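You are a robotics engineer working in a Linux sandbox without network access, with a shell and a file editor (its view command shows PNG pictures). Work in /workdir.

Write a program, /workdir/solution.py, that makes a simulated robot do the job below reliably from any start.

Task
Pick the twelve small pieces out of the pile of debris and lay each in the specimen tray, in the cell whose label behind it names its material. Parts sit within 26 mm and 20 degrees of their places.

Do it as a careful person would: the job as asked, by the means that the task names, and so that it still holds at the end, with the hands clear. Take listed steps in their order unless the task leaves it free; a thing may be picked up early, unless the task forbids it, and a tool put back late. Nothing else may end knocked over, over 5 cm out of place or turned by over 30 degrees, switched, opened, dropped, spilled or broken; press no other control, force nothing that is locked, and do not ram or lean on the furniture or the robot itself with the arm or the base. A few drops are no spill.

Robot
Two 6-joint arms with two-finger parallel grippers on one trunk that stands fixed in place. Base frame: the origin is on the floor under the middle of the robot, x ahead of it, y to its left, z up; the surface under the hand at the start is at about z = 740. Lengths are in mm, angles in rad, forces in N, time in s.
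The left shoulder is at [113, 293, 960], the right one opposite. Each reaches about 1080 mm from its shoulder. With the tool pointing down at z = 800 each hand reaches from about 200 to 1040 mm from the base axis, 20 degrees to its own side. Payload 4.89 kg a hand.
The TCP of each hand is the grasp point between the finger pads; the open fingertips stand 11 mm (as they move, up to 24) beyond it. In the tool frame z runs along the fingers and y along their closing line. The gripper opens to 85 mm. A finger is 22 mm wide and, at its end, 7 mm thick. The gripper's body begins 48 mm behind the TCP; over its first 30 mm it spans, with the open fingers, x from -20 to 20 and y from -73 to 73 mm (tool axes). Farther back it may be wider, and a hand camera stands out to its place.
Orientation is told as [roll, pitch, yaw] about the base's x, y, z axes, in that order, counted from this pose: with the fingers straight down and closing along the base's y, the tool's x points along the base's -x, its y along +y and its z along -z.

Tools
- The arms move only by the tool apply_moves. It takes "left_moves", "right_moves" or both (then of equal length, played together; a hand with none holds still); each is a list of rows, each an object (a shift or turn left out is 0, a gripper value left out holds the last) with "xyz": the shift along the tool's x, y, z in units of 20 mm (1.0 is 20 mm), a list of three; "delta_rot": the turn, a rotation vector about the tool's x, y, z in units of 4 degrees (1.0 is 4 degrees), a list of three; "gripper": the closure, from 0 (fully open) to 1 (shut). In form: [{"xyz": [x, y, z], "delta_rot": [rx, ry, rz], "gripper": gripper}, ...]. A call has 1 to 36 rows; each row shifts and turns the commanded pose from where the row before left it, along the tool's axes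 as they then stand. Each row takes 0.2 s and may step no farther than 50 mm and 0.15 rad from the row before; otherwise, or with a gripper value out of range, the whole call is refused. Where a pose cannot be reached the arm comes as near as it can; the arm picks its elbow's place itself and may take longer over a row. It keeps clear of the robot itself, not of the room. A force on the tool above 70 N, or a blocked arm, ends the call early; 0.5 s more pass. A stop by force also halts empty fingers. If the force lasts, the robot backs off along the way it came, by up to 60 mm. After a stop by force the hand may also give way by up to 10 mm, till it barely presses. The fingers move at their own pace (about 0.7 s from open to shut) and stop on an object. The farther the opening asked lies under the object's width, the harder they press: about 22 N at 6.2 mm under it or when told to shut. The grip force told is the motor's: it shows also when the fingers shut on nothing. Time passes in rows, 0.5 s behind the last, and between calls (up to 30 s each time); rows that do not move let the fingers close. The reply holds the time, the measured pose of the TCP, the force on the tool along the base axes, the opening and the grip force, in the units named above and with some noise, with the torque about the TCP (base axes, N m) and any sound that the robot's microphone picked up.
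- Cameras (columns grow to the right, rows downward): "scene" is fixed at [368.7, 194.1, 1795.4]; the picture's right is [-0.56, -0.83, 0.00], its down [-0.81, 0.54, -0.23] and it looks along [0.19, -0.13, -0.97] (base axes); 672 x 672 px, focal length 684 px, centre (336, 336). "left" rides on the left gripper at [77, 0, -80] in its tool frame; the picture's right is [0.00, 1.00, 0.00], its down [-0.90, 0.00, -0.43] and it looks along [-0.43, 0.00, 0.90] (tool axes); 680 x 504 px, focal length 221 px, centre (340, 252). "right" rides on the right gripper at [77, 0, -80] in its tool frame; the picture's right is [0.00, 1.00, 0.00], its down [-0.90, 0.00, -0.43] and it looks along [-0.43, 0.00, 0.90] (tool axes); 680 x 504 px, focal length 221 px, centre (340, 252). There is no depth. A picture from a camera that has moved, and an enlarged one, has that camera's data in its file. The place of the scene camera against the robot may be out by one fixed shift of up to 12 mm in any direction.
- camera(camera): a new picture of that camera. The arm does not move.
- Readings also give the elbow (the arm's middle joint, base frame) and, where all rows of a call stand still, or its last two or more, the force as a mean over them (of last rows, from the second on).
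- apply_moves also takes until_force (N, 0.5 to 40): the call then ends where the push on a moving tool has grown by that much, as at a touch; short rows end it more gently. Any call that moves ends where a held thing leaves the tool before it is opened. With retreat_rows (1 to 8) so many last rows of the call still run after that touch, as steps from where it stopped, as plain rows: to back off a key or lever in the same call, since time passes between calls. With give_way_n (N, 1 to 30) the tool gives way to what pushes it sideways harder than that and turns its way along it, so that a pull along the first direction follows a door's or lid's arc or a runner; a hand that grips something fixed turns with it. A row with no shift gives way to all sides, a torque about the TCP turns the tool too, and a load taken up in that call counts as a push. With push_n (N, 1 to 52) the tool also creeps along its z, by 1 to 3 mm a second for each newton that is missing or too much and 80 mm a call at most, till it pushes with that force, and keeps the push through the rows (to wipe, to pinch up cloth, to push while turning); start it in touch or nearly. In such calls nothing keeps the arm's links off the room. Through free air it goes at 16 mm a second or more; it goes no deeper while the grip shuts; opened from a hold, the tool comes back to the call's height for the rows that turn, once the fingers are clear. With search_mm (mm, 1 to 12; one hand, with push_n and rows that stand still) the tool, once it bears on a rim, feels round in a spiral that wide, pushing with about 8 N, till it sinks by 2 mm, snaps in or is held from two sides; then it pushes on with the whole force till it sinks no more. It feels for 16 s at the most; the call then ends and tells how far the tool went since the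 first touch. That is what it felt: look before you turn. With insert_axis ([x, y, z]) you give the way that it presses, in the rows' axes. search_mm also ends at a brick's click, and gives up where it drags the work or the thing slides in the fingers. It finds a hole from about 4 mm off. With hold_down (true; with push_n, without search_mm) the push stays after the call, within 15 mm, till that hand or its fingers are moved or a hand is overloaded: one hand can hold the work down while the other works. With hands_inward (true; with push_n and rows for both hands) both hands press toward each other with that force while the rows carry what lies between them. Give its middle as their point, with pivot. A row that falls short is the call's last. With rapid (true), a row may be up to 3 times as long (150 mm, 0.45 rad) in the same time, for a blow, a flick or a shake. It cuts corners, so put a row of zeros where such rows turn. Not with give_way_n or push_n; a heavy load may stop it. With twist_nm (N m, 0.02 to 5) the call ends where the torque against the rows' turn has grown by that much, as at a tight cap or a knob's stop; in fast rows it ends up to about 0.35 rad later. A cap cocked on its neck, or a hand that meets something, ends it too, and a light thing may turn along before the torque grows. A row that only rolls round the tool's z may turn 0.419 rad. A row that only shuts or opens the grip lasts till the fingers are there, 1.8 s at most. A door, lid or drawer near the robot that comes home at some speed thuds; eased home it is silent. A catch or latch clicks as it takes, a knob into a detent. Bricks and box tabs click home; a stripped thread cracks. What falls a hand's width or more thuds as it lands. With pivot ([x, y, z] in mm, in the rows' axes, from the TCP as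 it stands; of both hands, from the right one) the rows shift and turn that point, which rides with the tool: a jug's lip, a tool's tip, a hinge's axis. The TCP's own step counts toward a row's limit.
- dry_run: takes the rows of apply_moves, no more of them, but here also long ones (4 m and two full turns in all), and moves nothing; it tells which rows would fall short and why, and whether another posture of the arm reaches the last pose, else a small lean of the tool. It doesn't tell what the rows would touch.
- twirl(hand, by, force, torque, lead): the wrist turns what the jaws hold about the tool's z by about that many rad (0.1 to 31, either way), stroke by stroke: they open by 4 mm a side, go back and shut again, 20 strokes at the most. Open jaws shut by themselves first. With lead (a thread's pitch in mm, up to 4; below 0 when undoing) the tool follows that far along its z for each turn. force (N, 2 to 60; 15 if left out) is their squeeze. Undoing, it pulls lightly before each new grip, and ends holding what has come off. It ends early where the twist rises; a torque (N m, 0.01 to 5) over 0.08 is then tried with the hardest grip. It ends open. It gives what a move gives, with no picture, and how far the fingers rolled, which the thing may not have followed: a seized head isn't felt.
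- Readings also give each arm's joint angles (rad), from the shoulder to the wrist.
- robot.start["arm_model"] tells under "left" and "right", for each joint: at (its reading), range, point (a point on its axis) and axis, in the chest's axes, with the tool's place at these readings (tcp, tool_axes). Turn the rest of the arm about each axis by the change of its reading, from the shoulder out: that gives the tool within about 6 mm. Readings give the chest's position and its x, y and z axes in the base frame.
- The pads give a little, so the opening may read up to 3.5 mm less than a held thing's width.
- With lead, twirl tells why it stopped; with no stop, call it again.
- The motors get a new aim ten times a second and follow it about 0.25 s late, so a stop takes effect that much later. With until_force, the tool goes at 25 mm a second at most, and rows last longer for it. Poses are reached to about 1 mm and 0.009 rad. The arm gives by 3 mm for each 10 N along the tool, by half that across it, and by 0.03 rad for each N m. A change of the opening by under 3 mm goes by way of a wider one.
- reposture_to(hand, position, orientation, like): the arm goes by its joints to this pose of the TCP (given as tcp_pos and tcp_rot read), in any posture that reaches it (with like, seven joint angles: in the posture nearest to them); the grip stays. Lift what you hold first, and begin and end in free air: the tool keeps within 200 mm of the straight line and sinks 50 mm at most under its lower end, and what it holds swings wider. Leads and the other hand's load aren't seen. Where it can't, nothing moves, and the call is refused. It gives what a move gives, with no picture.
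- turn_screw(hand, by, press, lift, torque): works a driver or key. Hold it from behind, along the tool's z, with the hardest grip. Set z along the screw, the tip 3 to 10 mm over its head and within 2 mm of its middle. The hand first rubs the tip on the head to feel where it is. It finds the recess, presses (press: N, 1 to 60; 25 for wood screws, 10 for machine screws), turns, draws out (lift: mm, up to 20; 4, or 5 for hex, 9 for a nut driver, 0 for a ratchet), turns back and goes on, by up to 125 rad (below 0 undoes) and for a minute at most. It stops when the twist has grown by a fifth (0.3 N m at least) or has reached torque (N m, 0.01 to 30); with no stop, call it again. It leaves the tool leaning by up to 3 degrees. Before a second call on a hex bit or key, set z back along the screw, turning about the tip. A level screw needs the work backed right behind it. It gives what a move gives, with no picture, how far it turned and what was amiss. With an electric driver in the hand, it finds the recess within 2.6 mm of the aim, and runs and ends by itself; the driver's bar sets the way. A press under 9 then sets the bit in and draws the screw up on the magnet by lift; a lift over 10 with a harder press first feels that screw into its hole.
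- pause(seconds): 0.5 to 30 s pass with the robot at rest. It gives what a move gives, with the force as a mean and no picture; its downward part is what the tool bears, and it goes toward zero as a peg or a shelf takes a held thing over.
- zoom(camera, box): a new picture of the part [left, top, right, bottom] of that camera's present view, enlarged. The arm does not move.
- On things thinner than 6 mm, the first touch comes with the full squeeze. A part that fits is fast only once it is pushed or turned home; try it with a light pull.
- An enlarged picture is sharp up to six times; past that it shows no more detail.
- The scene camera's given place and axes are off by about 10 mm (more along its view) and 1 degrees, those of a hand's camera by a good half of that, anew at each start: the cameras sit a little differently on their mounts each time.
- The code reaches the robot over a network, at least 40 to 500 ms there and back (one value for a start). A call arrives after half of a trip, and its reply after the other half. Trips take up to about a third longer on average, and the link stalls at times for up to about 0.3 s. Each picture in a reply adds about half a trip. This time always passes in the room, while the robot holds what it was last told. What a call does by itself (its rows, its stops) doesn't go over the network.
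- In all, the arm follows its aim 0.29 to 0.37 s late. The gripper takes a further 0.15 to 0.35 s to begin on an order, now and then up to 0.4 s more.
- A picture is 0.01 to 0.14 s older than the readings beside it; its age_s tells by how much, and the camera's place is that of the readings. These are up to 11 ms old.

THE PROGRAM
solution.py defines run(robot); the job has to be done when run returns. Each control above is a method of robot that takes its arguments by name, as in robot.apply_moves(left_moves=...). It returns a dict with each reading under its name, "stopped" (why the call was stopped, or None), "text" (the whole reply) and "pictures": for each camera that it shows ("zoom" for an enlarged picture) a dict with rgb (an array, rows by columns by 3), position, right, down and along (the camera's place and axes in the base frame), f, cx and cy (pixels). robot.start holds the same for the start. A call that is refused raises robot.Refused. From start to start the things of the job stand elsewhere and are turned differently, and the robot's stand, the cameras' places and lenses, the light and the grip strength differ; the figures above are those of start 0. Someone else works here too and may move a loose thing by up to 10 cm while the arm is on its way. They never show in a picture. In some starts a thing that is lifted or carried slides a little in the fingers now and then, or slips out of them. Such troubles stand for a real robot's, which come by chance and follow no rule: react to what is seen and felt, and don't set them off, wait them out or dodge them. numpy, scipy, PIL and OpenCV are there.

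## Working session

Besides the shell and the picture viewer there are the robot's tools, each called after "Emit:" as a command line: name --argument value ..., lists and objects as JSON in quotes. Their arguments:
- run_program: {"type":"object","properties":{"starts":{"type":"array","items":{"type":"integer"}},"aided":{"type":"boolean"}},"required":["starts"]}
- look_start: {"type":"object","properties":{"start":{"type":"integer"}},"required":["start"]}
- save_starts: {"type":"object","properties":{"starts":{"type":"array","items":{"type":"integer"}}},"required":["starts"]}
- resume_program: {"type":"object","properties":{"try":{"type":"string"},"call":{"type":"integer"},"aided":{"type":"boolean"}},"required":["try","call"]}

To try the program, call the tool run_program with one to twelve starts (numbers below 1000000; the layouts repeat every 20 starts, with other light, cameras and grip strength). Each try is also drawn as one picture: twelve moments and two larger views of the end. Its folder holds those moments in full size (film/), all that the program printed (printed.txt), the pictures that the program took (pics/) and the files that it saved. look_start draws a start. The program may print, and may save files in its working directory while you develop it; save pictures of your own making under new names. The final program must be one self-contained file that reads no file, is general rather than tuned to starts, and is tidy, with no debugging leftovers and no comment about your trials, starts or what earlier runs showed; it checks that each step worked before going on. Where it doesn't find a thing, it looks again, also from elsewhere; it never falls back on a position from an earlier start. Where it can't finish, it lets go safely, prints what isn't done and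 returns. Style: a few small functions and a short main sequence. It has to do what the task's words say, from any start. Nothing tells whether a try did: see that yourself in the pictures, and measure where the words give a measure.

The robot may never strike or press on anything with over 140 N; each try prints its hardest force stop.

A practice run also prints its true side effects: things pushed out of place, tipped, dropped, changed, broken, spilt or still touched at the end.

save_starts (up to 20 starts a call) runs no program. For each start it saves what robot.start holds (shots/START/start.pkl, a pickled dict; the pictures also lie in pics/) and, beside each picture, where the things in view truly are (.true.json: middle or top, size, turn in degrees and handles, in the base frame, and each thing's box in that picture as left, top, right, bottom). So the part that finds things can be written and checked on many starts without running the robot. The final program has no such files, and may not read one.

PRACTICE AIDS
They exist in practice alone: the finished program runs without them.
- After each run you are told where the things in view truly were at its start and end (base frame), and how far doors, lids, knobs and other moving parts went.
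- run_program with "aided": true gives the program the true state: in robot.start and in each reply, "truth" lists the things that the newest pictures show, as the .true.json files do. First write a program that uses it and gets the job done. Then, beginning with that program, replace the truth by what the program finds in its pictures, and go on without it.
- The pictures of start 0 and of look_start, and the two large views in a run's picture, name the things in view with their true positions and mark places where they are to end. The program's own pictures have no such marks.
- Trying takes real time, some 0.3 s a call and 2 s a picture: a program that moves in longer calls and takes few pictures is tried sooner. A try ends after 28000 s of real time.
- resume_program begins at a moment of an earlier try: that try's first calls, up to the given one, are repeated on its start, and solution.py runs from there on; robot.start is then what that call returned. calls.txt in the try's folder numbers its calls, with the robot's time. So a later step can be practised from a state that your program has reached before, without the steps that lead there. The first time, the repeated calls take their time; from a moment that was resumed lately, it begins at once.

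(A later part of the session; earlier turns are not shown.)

Emit:
run_program --starts '[101,203,305,407,512,613,715,816,918,1019,1120,1222]'

```text
start 101: the program ran to its end; ended at 4809 s after 2358 calls; force stops 0; side effects: none; picture: runs/016_start101/film.png
truly, at the start (base frame, mm): brick lump middle [532.0, -255.0, 755.0], turned -109.0 degrees; concrete lump middle [324.0, 445.0, 755.0], turned 127.0 degrees; asphalt lump middle [330.0, -450.0, 753.0], turned -68.0 degrees; tile shard middle [570.0, -10.0, 749.0], turned 154.0 degrees; plaster chunk middle [591.0, -163.0, 752.0], turned -70.0 degrees; insulation chunk middle [347.0, 370.0, 756.0], turned 6.0 degrees; pine stub middle [426.0, 317.0, 760.0], turned 139.0 degrees; chipboard corner middle [343.0, -325.0, 749.0], turned 132.0 degrees; waste pipe ring middle [551.0, -90.0, 752.0], turned -55.0 degrees; copper elbow middle [527.0, -172.0, 751.0], turned -88.0 degrees; brass fitting middle [393.0, -474.0, 754.0], turned -126.0 degrees; rusty nut middle [327.0, 249.0, 749.0], turned -47.0 degrees; old slat middle [653.0, -428.0, 776.0], turned -113.0 degrees; hardboard slab middle [691.0, 110.0, 761.0], turned -119.0 degrees; long pine slat middle [723.0, 132.0, 770.0], turned -152.0 degrees; long pine slat middle [724.0, 245.0, 773.0], turned -42.0 degrees
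truly, at the end (base frame, mm): brick lump middle [431.0, 118.0, 763.0], turned 0.0 degrees; concrete lump middle [432.0, 51.0, 763.0], turned 0.0 degrees; asphalt lump middle [435.0, -16.0, 761.0], turned 0.0 degrees; tile shard middle [432.0, -83.0, 757.0], turned 0.0 degrees; plaster chunk middle [591.0, -163.0, 752.0], turned -70.0 degrees; insulation chunk middle [433.0, -216.0, 764.0], turned 1.0 degrees; pine stub middle [350.0, 118.0, 760.0], turned 0.0 degrees; chipboard corner middle [343.0, -325.0, 749.0], turned 132.0 degrees; waste pipe ring middle [351.0, -16.0, 760.0], turned -60.0 degrees; copper elbow middle [353.0, -86.0, 759.0], turned 4.0 degrees; brass fitting middle [352.0, -149.0, 762.0], turned -121.0 degrees; rusty nut middle [569.0, -9.0, 749.0], turned -30.0 degrees; plastic moulding middle [539.0, 477.0, 779.0], turned -115.0 degrees; faced slab middle [479.0, -568.0, 746.0], turned -151.0 degrees; plywood slab middle [509.0, 481.0, 758.0], turned -1.0 degrees; old slat middle [546.0, 479.0, 770.0], turned -109.0 degrees
Not in their cells: PLASTER, FOAM, CHIPBOARD, STEEL

start 203: the program ran to its end; ended at 961 s after 474 calls; force stops 0; side effects: none; picture: runs/016_start203/film.png
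truly, at the start (base frame, mm): brick lump middle [393.0, -326.0, 755.0], turned -94.0 degrees; concrete lump middle [458.0, 463.0, 768.0], turned 64.0 degrees; asphalt lump middle [352.0, -189.0, 753.0], turned 160.0 degrees; tile shard middle [577.0, 288.0, 749.0], turned 50.0 degrees; plaster chunk middle [551.0, 69.0, 752.0], turned -180.0 degrees; insulation chunk middle [349.0, 524.0, 756.0], turned -24.0 degrees; pine stub middle [484.0, 389.0, 764.0], turned -64.0 degrees; chipboard corner middle [559.0, -85.0, 749.0], turned -104.0 degrees; waste pipe ring middle [540.0, 145.0, 752.0], turned 137.0 degrees; copper elbow middle [527.0, -18.0, 751.0], turned -88.0 degrees; brass fitting middle [588.0, -4.0, 754.0], turned 115.0 degrees; rusty nut middle [373.0, 444.0, 749.0], turned 135.0 degrees; hardboard slab middle [691.0, 260.0, 761.0], turned -119.0 degrees; long pine slat middle [724.0, 395.0, 773.0], turned -42.0 degrees; plasterboard slab middle [536.0, 429.0, 746.0], turned 0.0 degrees; long pine slat middle [723.0, 282.0, 770.0], turned -152.0 degrees
truly, at the end (base frame, mm): brick lump middle [432.0, 269.0, 763.0], turned 0.0 degrees; concrete lump middle [432.0, 201.0, 763.0], turned 0.0 degrees; asphalt lump middle [432.0, 134.0, 761.0], turned 0.0 degrees; tile shard middle [433.0, 67.0, 757.0], turned 0.0 degrees; plaster chunk middle [433.0, 1.0, 760.0], turned 0.0 degrees; insulation chunk middle [433.0, -67.0, 764.0], turned 1.0 degrees; pine stub middle [351.0, 267.0, 760.0], turned 0.0 degrees; chipboard corner middle [351.0, 201.0, 757.0], turned 0.0 degrees; waste pipe ring middle [351.0, 134.0, 760.0], turned 107.0 degrees; copper elbow middle [355.0, 62.0, 759.0], turned -5.0 degrees; brass fitting middle [350.0, 1.0, 762.0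], turned 120.0 degrees; rusty nut middle [351.0, -67.0, 757.0], turned -120.0 degrees; plastic moulding middle [539.0, 627.0, 779.0], turned -115.0 degrees; plywood slab middle [509.0, 631.0, 758.0], turned -1.0 degrees; old slat middle [546.0, 629.0, 770.0], turned -109.0 degrees; plasterboard slab middle [505.0, 618.0, 746.0], turned -13.0 degrees
All twelve pieces lie in their cells.

start 305: the program ran to its end; ended at 1027 s after 486 calls; force stops 0; side effects: none; picture: runs/016_start305/film.png
truly, at the start (base frame, mm): brick lump middle [458.0, -345.0, 755.0], turned -77.0 degrees; concrete lump middle [560.0, 348.0, 768.0], turned -31.0 degrees; asphalt lump middle [521.0, -381.0, 753.0], turned -24.0 degrees; tile shard middle [697.0, 143.0, 749.0], turned -39.0 degrees; plaster chunk middle [744.0, -68.0, 752.0], turned -103.0 degrees; insulation chunk middle [476.0, 293.0, 756.0], turned 35.0 degrees; pine stub middle [654.0, 391.0, 759.0], turned 156.0 degrees; chipboard corner middle [494.0, -522.0, 749.0], turned 15.0 degrees; waste pipe ring middle [688.0, 33.0, 752.0], turned -138.0 degrees; copper elbow middle [705.0, -188.0, 751.0], turned -77.0 degrees; brass fitting middle [501.0, -259.0, 754.0], turned -69.0 degrees; rusty nut middle [499.0, 429.0, 749.0], turned -76.0 degrees; plywood slab middle [660.0, -308.0, 745.0], turned -170.0 degrees; old slat middle [804.0, -378.0, 776.0], turned -113.0 degrees; long pine slat middle [766.0, -457.0, 761.0], turned -159.0 degrees; faced slab middle [630.0, -518.0, 746.0], turned -151.0 degrees
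truly, at the end (base frame, mm): brick lump middle [584.0, 169.0, 763.0], turned 0.0 degrees; concrete lump middle [584.0, 101.0, 763.0], turned -1.0 degrees; asphalt lump middle [585.0, 35.0, 761.0], turned 0.0 degrees; tile shard middle [583.0, -33.0, 757.0], turned 0.0 degrees; plaster chunk middle [584.0, -100.0, 760.0], turned 1.0 degrees; insulation chunk middle [585.0, -167.0, 764.0], turned 2.0 degrees; pine stub middle [502.0, 168.0, 760.0], turned 0.0 degrees; chipboard corner middle [502.0, 101.0, 757.0], turned 0.0 degrees; waste pipe ring middle [501.0, 33.0, 760.0], turned -119.0 degrees; copper elbow middle [505.0, -33.0, 759.0], turned 3.0 degrees; brass fitting middle [504.0, -99.0, 762.0], turned -60.0 degrees; rusty nut middle [503.0, -166.0, 757.0], turned 180.0 degrees
All twelve pieces lie in their cells.

start 407: the program ran to its end; ended at 956 s after 469 calls; force stops 0; side effects: none; picture: runs/016_start407/film.png
truly, at the start (base frame, mm): brick lump middle [415.0, -233.0, 755.0], turned 61.0 degrees; concrete lump middle [544.0, 421.0, 768.0], turned 23.0 degrees; asphalt lump middle [366.0, -333.0, 753.0], turned 55.0 degrees; tile shard middle [578.0, 265.0, 749.0], turned -74.0 degrees; plaster chunk middle [603.0, 197.0, 752.0], turned -28.0 degrees; insulation chunk middle [409.0, 562.0, 756.0], turned 41.0 degrees; pine stub middle [639.0, 455.0, 760.0], turned 1.0 degrees; chipboard corner middle [382.0, -150.0, 749.0], turned 108.0 degrees; waste pipe ring middle [586.0, 108.0, 752.0], turned 94.0 degrees; copper elbow middle [617.0, 24.0, 751.0], turned -98.0 degrees; brass fitting middle [497.0, -250.0, 763.0], turned -22.0 degrees; rusty nut middle [365.0, 461.0, 749.0], turned -30.0 degrees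; long pine slat middle [772.0, -50.0, 756.0], turned -74.0 degrees; old slat middle [805.0, 397.0, 788.0], turned -144.0 degrees; long pine slat middle [774.0, 395.0, 773.0], turned -42.0 degrees; old slat middle [703.0, -278.0, 776.0], turned -113.0 degrees
truly, at the end (base frame, mm): brick lump middle [484.0, 268.0, 763.0], turned 0.0 degrees; concrete lump middle [484.0, 199.0, 763.0], turned 1.0 degrees; asphalt lump middle [483.0, 134.0, 761.0], turned -1.0 degrees; tile shard middle [484.0, 66.0, 757.0], turned 0.0 degrees; plaster chunk middle [483.0, -1.0, 760.0], turned 0.0 degrees; insulation chunk middle [484.0, -67.0, 764.0], turned 2.0 degrees; pine stub middle [401.0, 267.0, 760.0], turned 0.0 degrees; chipboard corner middle [401.0, 200.0, 757.0], turned 0.0 degrees; waste pipe ring middle [401.0, 133.0, 760.0], turned 73.0 degrees; copper elbow middle [404.0, 64.0, 759.0], turned 3.0 degrees; brass fitting middle [401.0, -1.0, 762.0], turned 0.0 degrees; rusty nut middle [401.0, -68.0, 757.0], turned 60.0 degrees; plastic moulding middle [589.0, 627.0, 779.0], turned -115.0 degrees; plywood slab middle [559.0, 631.0, 758.0], turned -1.0 degrees; plasterboard slab middle [555.0, 618.0, 746.0], turned -13.0 degrees; old slat middle [596.0, 629.0, 770.0], turned -109.0 degrees
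All twelve pieces lie in their cells.

start 512: the program ran to its end; ended at 1126 s after 477 calls; force stops 0; side effects: none; picture: runs/016_start512/film.png
truly, at the start (base frame, mm): brick lump middle [598.0, -138.0, 755.0], turned 120.0 degrees; concrete lump middle [515.0, 156.0, 768.0], turned 67.0 degrees; asphalt lump middle [348.0, -586.0, 753.0], turned 19.0 degrees; tile shard middle [552.0, -59.0, 749.0], turned 64.0 degrees; plaster chunk middle [531.0, -204.0, 752.0], turned -68.0 degrees; insulation chunk middle [346.0, 370.0, 756.0], turned 122.0 degrees; pine stub middle [320.0, 250.0, 752.0], turned -67.0 degrees; chipboard corner middle [327.0, -443.0, 749.0], turned -14.0 degrees; waste pipe ring middle [576.0, 39.0, 752.0], turned 176.0 degrees; copper elbow middle [538.0, -295.0, 751.0], turned 105.0 degrees; brass fitting middle [564.0, -366.0, 754.0], turned -56.0 degrees; rusty nut middle [334.0, 93.0, 749.0], turned 179.0 degrees; old slat middle [755.0, 148.0, 788.0], turned -144.0 degrees; long pine slat middle [724.0, 145.0, 773.0], turned -42.0 degrees; old slat middle [764.0, 167.0, 773.0], turned -51.0 degrees; plywood slab middle [742.0, 178.0, 758.0], turned -96.0 degrees
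truly, at the end (base frame, mm): brick lump middle [433.0, 18.0, 763.0], turned -1.0 degrees; concrete lump middle [433.0, -48.0, 763.0], turned 0.0 degrees; asphalt lump middle [435.0, -117.0, 761.0], turned -1.0 degrees; tile shard middle [433.0, -183.0, 757.0], turned -1.0 degrees; plaster chunk middle [434.0, -250.0, 760.0], turned 0.0 degrees; insulation chunk middle [433.0, -317.0, 764.0], turned 2.0 degrees; pine stub middle [353.0, 19.0, 760.0], turned -1.0 degrees; chipboard corner middle [349.0, -49.0, 757.0], turned 0.0 degrees; waste pipe ring middle [351.0, -116.0, 760.0], turned -154.0 degrees; copper elbow middle [356.0, -186.0, 759.0], turned 3.0 degrees; brass fitting middle [352.0, -251.0, 762.0], turned -60.0 degrees; rusty nut middle [352.0, -321.0, 757.0], turned -120.0 degrees; faced slab middle [480.0, -668.0, 746.0], turned -151.0 degrees; plywood slab middle [510.0, -458.0, 745.0], turned -170.0 degrees; plastic moulding middle [539.0, 377.0, 779.0], turned -115.0 degrees; plywood slab middle [509.0, 382.0, 758.0], turned -1.0 degrees
All twelve pieces lie in their cells.

start 613: the program ran to its end; ended at 953 s after 467 calls; force stops 0; side effects: none; picture: runs/016_start613/film.png
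truly, at the start (base frame, mm): brick lump middle [355.0, -557.0, 755.0], turned -104.0 degrees; concrete lump middle [359.0, 265.0, 761.0], turned 7.0 degrees; asphalt lump middle [294.0, -393.0, 753.0], turned -12.0 degrees; tile shard middle [520.0, 58.0, 749.0], turned 80.0 degrees; plaster chunk middle [556.0, -149.0, 752.0], turned -10.0 degrees; insulation chunk middle [345.0, 383.0, 756.0], turned -58.0 degrees; pine stub middle [449.0, 244.0, 764.0], turned -95.0 degrees; chipboard corner middle [364.0, -425.0, 749.0], turned 133.0 degrees; waste pipe ring middle [536.0, -55.0, 752.0], turned -52.0 degrees; copper elbow middle [543.0, -227.0, 751.0], turned -168.0 degrees; brass fitting middle [334.0, -303.0, 754.0], turned -47.0 degrees; rusty nut middle [446.0, 364.0, 749.0], turned -30.0 degrees; hardboard slab middle [690.0, 111.0, 761.0], turned -119.0 degrees; long pine slat middle [666.0, 70.0, 749.0], turned -87.0 degrees; long pine slat middle [723.0, 132.0, 770.0], turned -152.0 degrees; plasterboard slab middle [473.0, 252.0, 746.0], turned -6.0 degrees
truly, at the end (base frame, mm): brick lump middle [432.0, 117.0, 763.0], turned -1.0 degrees; concrete lump middle [432.0, 52.0, 763.0], turned 0.0 degrees; asphalt lump middle [433.0, -16.0, 761.0], turned -2.0 degrees; tile shard middle [434.0, -83.0, 757.0], turned 0.0 degrees; plaster chunk middle [434.0, -150.0, 760.0], turned 1.0 degrees; insulation chunk middle [433.0, -216.0, 764.0], turned 1.0 degrees; pine stub middle [351.0, 118.0, 760.0], turned 0.0 degrees; chipboard corner middle [351.0, 50.0, 757.0], turned 0.0 degrees; waste pipe ring middle [351.0, -16.0, 760.0], turned -31.0 degrees; copper elbow middle [355.0, -86.0, 759.0], turned 2.0 degrees; brass fitting middle [351.0,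 -150.0, 762.0], turned -60.0 degrees; rusty nut middle [351.0, -217.0, 757.0], turned 0.0 degrees; plastic moulding middle [539.0, 477.0, 779.0], turned -115.0 degrees; faced slab middle [480.0, -568.0, 746.0], turned -151.0 degrees; plywood slab middle [509.0, 482.0, 758.0], turned -1.0 degrees; old slat middle [546.0, 479.0, 770.0], turned -109.0 degrees
All twelve pieces lie in their cells.

start 715: the program ran to its end; ended at 1040 s after 465 calls; force stops 0; side effects: none; picture: runs/016_start715/film.png
truly, at the start (base frame, mm): brick lump middle [653.0, -363.0, 759.0], turned 145.0 degrees; concrete lump middle [678.0, 346.0, 768.0], turned 90.0 degrees; asphalt lump middle [582.0, -444.0, 753.0], turned 141.0 degrees; tile shard middle [805.0, 160.0, 749.0], turned -4.0 degrees; plaster chunk middle [771.0, -10.0, 752.0], turned 86.0 degrees; insulation chunk middle [575.0, 414.0, 756.0], turned 125.0 degrees; pine stub middle [739.0, 381.0, 764.0], turned -3.0 degrees; chipboard corner middle [565.0, -254.0, 749.0], turned 107.0 degrees; waste pipe ring middle [811.0, 77.0, 752.0], turned 94.0 degrees; copper elbow middle [840.0, -101.0, 751.0], turned -179.0 degrees; brass fitting middle [721.0, -326.0, 763.0], turned 80.0 degrees; rusty nut middle [572.0, 254.0, 749.0], turned -55.0 degrees; plasterboard slab middle [754.0, 335.0, 746.0], turned -9.0 degrees; plywood slab middle [746.0, -302.0, 744.0], turned 171.0 degrees; specimen tray middle [650.0, 0.0, 752.0], turned -90.0 degrees; plastic moulding middle [789.0, 527.0, 779.0], turned -115.0 degrees
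truly, at the end (base frame, mm): brick lump middle [684.0, 167.0, 763.0], turned 0.0 degrees; concrete lump middle [684.0, 100.0, 763.0], turned 1.0 degrees; asphalt lump middle [684.0, 35.0, 761.0], turned 0.0 degrees; tile shard middle [684.0, -34.0, 757.0], turned 0.0 degrees; plaster chunk middle [684.0, -100.0, 760.0], turned 1.0 degrees; insulation chunk middle [685.0, -168.0, 764.0], turned 2.0 degrees; pine stub middle [600.0, 168.0, 760.0], turned 0.0 degrees; chipboard corner middle [602.0, 100.0, 757.0], turned 0.0 degrees; waste pipe ring middle [601.0, 33.0, 760.0], turned 58.0 degrees; copper elbow middle [605.0, -36.0, 759.0], turned 1.0 degrees; brass fitting middle [601.0, -100.0, 762.0], turned 120.0 degrees; rusty nut middle [602.0, -168.0, 757.0], turned -120.0 degrees
All twelve pieces lie in their cells.

start 816: the program ran to its end; ended at 1040 s after 510 calls; force stops 0; side effects: none; picture: runs/016_start816/film.png
truly, at the start (base frame, mm): brick lump middle [404.0, -245.0, 760.0], turned -124.0 degrees; concrete lump middle [415.0, 439.0, 768.0], turned 99.0 degrees; asphalt lump middle [359.0, -321.0, 753.0], turned -4.0 degrees; tile shard middle [580.0, 115.0, 749.0], turned 120.0 degrees; plaster chunk middle [597.0, 24.0, 752.0], turned -82.0 degrees; insulation chunk middle [303.0, 394.0, 756.0], turned 154.0 degrees; pine stub middle [584.0, 427.0, 752.0], turned -84.0 degrees; chipboard corner middle [321.0, -204.0, 749.0], turned 126.0 degrees; waste pipe ring middle [553.0, -55.0, 752.0], turned -113.0 degrees; copper elbow middle [586.0, -131.0, 751.0], turned -167.0 degrees; brass fitting middle [516.0, -132.0, 754.0], turned 172.0 degrees; rusty nut middle [379.0, 521.0, 749.0], turned 82.0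 degrees; old slat middle [755.0, 347.0, 788.0], turned -144.0 degrees; long pine slat middle [724.0, 345.0, 773.0], turned -42.0 degrees; old slat middle [764.0, 367.0, 773.0], turned -51.0 degrees; long pine slat middle [723.0, 232.0, 770.0], turned -152.0 degrees
truly, at the end (base frame, mm): brick lump middle [435.0, 219.0, 763.0], turned 0.0 degrees; concrete lump middle [433.0, 152.0, 763.0], turned 0.0 degrees; asphalt lump middle [432.0, 85.0, 761.0], turned -1.0 degrees; tile shard middle [433.0, 17.0, 757.0], turned 1.0 degrees; plaster chunk middle [434.0, -51.0, 760.0], turned 1.0 degrees; insulation chunk middle [436.0, -119.0, 764.0], turned 2.0 degrees; pine stub middle [352.0, 218.0, 760.0], turned 0.0 degrees; chipboard corner middle [353.0, 151.0, 757.0], turned 0.0 degrees; waste pipe ring middle [352.0, 83.0, 760.0], turned -120.0 degrees; copper elbow middle [355.0, 15.0, 759.0], turned 3.0 degrees; brass fitting middle [352.0, -49.0, 762.0], turned -121.0 degrees; rusty nut middle [351.0, -117.0, 757.0], turned 120.0 degrees; plastic moulding middle [539.0, 577.0, 779.0], turned -115.0 degrees; plywood slab middle [509.0, 581.0, 758.0], turned -1.0 degrees; old slat middle [546.0, 579.0, 770.0], turned -109.0 degrees; plasterboard slab middle [505.0, 568.0, 746.0], turned -13.0 degrees
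All twelve pieces lie in their cells.

start 918: the program ran to its end; ended at 1030 s after 453 calls; force stops 0; side effects: none; picture: runs/016_start918/film.png
truly, at the start (base frame, mm): brick lump middle [610.0, -389.0, 755.0], turned 81.0 degrees; concrete lump middle [846.0, 320.0, 768.0], turned 48.0 degrees; asphalt lump middle [622.0, -552.0, 753.0], turned 173.0 degrees; tile shard middle [845.0, 125.0, 749.0], turned -65.0 degrees; plaster chunk middle [834.0, -44.0, 752.0], turned 115.0 degrees; insulation chunk middle [639.0, 220.0, 756.0], turned -144.0 degrees; pine stub middle [740.0, 353.0, 759.0], turned 145.0 degrees; chipboard corner middle [893.0, -85.0, 749.0], turned -92.0 degrees; waste pipe ring middle [895.0, -8.0, 752.0], turned 94.0 degrees; copper elbow middle [882.0, -156.0, 751.0], turned -82.0 degrees; brass fitting middle [768.0, -319.0, 763.0], turned 177.0 degrees; rusty nut middle [639.0, 454.0, 749.0], turned 76.0 degrees; plasterboard slab middle [810.0, 283.0, 746.0], turned 8.0 degrees; plastic moulding middle [839.0, 477.0, 779.0], turned -115.0 degrees; plasterboard slab middle [805.0, 468.0, 746.0], turned -13.0 degrees; plywood slab middle [809.0, 481.0, 758.0], turned -1.0 degrees
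truly, at the end (base frame, mm): brick lump middle [731.0, 117.0, 763.0], turned -1.0 degrees; concrete lump middle [733.0, 51.0, 763.0], turned 1.0 degrees; asphalt lump middle [732.0, -17.0, 761.0], turned 0.0 degrees; tile shard middle [732.0, -83.0, 757.0], turned 0.0 degrees; plaster chunk middle [731.0, -149.0, 760.0], turned 1.0 degrees; insulation chunk middle [734.0, -219.0, 764.0], turned 1.0 degrees; pine stub middle [650.0, 118.0, 760.0], turned 0.0 degrees; chipboard corner middle [650.0, 51.0, 757.0], turned 0.0 degrees; waste pipe ring middle [651.0, -15.0, 760.0], turned 118.0 degrees; copper elbow middle [655.0, -86.0, 759.0], turned -6.0 degrees; brass fitting middle [651.0, -151.0, 762.0], turned -180.0 degrees; rusty nut middle [649.0, -217.0, 757.0], turned -60.0 degrees
All twelve pieces lie in their cells.

start 1019: the program ran to its end; ended at 961 s after 477 calls; force stops 0; side effects: none; picture: runs/016_start1019/film.png
truly, at the start (base frame, mm): brick lump middle [586.0, -274.0, 764.0], turned 146.0 degrees; concrete lump middle [614.0, 311.0, 768.0], turned 163.0 degrees; asphalt lump middle [376.0, -363.0, 753.0], turned -50.0 degrees; tile shard middle [389.0, 289.0, 749.0], turned -97.0 degrees; plaster chunk middle [580.0, -16.0, 752.0], turned -98.0 degrees; insulation chunk middle [385.0, 461.0, 756.0], turned -87.0 degrees; pine stub middle [638.0, 244.0, 759.0], turned 99.0 degrees; chipboard corner middle [417.0, -270.0, 749.0], turned 79.0 degrees; waste pipe ring middle [603.0, 68.0, 752.0], turned -153.0 degrees; copper elbow middle [612.0, -184.0, 751.0], turned 87.0 degrees; brass fitting middle [461.0, -340.0, 760.0], turned -80.0 degrees; rusty nut middle [346.0, 383.0, 749.0], turned -81.0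 degrees; plywood slab middle [560.0, -308.0, 744.0], turned -170.0 degrees; plasterboard slab middle [542.0, 308.0, 746.0], turned -10.0 degrees; specimen tray middle [450.0, 0.0, 752.0], turned -90.0 degrees; hardboard slab middle [741.0, 160.0, 761.0], turned -119.0 degrees
truly, at the end (base frame, mm): brick lump middle [482.0, 168.0, 763.0], turned 0.0 degrees; concrete lump middle [483.0, 102.0, 763.0], turned 1.0 degrees; asphalt lump middle [484.0, 34.0, 761.0], turned -1.0 degrees; tile shard middle [484.0, -33.0, 757.0], turned 0.0 degrees; plaster chunk middle [483.0, -99.0, 760.0], turned -1.0 degrees; insulation chunk middle [482.0, -166.0, 764.0], turned 1.0 degrees; pine stub middle [401.0, 169.0, 760.0], turned 0.0 degrees; chipboard corner middle [401.0, 101.0, 757.0], turned 0.0 degrees; waste pipe ring middle [400.0, 36.0, 760.0], turned -132.0 degrees; copper elbow middle [406.0, -35.0, 759.0], turned 5.0 degrees; brass fitting middle [397.0, -100.0, 762.0], turned 1.0 degrees; rusty nut middle [401.0, -166.0, 757.0], turned 0.0 degrees; plastic moulding middle [589.0, 527.0, 779.0], turned -115.0 degrees; plywood slab middle [559.0, 531.0, 758.0], turned -1.0 degrees; faced slab middle [529.0, -518.0, 746.0], turned -151.0 degrees; old slat middle [596.0, 529.0, 770.0], turned -109.0 degrees
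All twelve pieces lie in their cells.

start 1120: the program ran to its end; ended at 931 s after 470 calls; force stops 0; side effects: none; picture: runs/016_start1120/film.png
truly, at the start (base frame, mm): brick lump middle [615.0, -99.0, 755.0], turned -135.0 degrees; concrete lump middle [497.0, 455.0, 755.0], turned -127.0 degrees; asphalt lump middle [355.0, -222.0, 753.0], turned -127.0 degrees; tile shard middle [682.0, 344.0, 749.0], turned 90.0 degrees; plaster chunk middle [624.0, 15.0, 752.0], turned 44.0 degrees; insulation chunk middle [421.0, 489.0, 756.0], turned 147.0 degrees; pine stub middle [384.0, 333.0, 752.0], turned -42.0 degrees; chipboard corner middle [374.0, -295.0, 749.0], turned 94.0 degrees; waste pipe ring middle [595.0, 86.0, 752.0], turned -67.0 degrees; copper elbow middle [605.0, 183.0, 751.0], turned 148.0 degrees; brass fitting middle [587.0, -230.0, 763.0], turned 118.0 degrees; rusty nut middle [392.0, 420.0, 749.0], turned -92.0 degrees; plastic moulding middle [589.0, 577.0, 779.0], turned -115.0 degrees; old slat middle [596.0, 579.0, 770.0], turned -109.0 degrees; plasterboard slab middle [542.0, 358.0, 746.0], turned -10.0 degrees; plywood slab middle [559.0, 581.0, 758.0], turned -1.0 degrees
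truly, at the end (base frame, mm): brick lump middle [484.0, 216.0, 763.0], turned 0.0 degrees; concrete lump middle [482.0, 150.0, 763.0], turned 0.0 degrees; asphalt lump middle [484.0, 83.0, 761.0], turned 0.0 degrees; tile shard middle [483.0, 17.0, 757.0], turned 0.0 degrees; plaster chunk middle [484.0, -50.0, 760.0], turned 1.0 degrees; insulation chunk middle [484.0, -118.0, 764.0], turned 1.0 degrees; pine stub middle [400.0, 217.0, 760.0], turned 0.0 degrees; chipboard corner middle [401.0, 151.0, 757.0], turned 1.0 degrees; waste pipe ring middle [401.0, 83.0, 760.0], turned -90.0 degrees; copper elbow middle [403.0, 14.0, 759.0], turned 2.0 degrees; brass fitting middle [404.0, -52.0, 762.0], turned 120.0 degrees; rusty nut middle [401.0, -118.0, 757.0], turned 0.0 degrees; plastic moulding middle [589.0, 577.0, 779.0], turned -115.0 degrees; plywood slab middle [559.0, 581.0, 758.0], turned -1.0 degrees; faced slab middle [529.0, -468.0, 746.0], turned -151.0 degrees; old slat middle [596.0, 579.0, 770.0], turned -109.0 degrees
All twelve pieces lie in their cells.

start 1222: the program ran to its end; ended at 1214 s after 569 calls; force stops 0; side effects: none; picture: runs/016_start1222/film.png
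truly, at the start (base frame, mm): brick lump middle [464.0, -372.0, 764.0], turned 89.0 degrees; concrete lump middle [516.0, 331.0, 762.0], turned 22.0 degrees; asphalt lump middle [306.0, -401.0, 753.0], turned -65.0 degrees; tile shard middle [515.0, 90.0, 749.0], turned -69.0 degrees; plaster chunk middle [499.0, -72.0, 752.0], turned -113.0 degrees; insulation chunk middle [308.0, 402.0, 756.0], turned -102.0 degrees; pine stub middle [404.0, 348.0, 754.0], turned -172.0 degrees; chipboard corner middle [297.0, -302.0, 749.0], turned 22.0 degrees; waste pipe ring middle [470.0, 1.0, 752.0], turned -90.0 degrees; copper elbow middle [516.0, -248.0, 751.0], turned 69.0 degrees; brass fitting middle [352.0, -480.0, 754.0], turned -123.0 degrees; rusty nut middle [292.0, 291.0, 749.0], turned 13.0 degrees; hardboard slab middle [641.0, 110.0, 761.0], turned -119.0 degrees; long pine slat middle [673.0, 132.0, 770.0], turned -152.0 degrees; long pine slat middle [616.0, 70.0, 749.0], turned -87.0 degrees; plastic moulding middle [667.0, 58.0, 755.0], turned -83.0 degrees
truly, at the end (base frame, mm): brick lump middle [382.0, 118.0, 763.0], turned -1.0 degrees; concrete lump middle [382.0, 51.0, 763.0], turned 0.0 degrees; asphalt lump middle [382.0, -16.0, 761.0], turned 0.0 degrees; tile shard middle [383.0, -84.0, 757.0], turned 0.0 degrees; plaster chunk middle [384.0, -151.0, 760.0], turned 1.0 degrees; insulation chunk middle [383.0, -217.0, 764.0], turned 1.0 degrees; pine stub middle [301.0, 117.0, 760.0], turned 0.0 degrees; chipboard corner middle [301.0, 50.0, 757.0], turned 0.0 degrees; waste pipe ring middle [300.0, -17.0, 760.0], turned -48.0 degrees; copper elbow middle [304.0, -87.0, 759.0], turned -6.0 degrees; brass fitting middle [300.0, -150.0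, 762.0], turned -59.0 degrees; rusty nut middle [302.0, -220.0, 757.0], turned 0.0 degrees; plastic moulding middle [493.0, 469.0, 779.0], turned -122.0 degrees; old slat middle [496.0, 479.0, 770.0], turned -110.0 degrees; plywood slab middle [459.0, 482.0, 758.0], turned -1.0 degrees; faced slab middle [429.0, -568.0, 746.0], turned -151.0 degrees
All twelve pieces lie in their cells.
```

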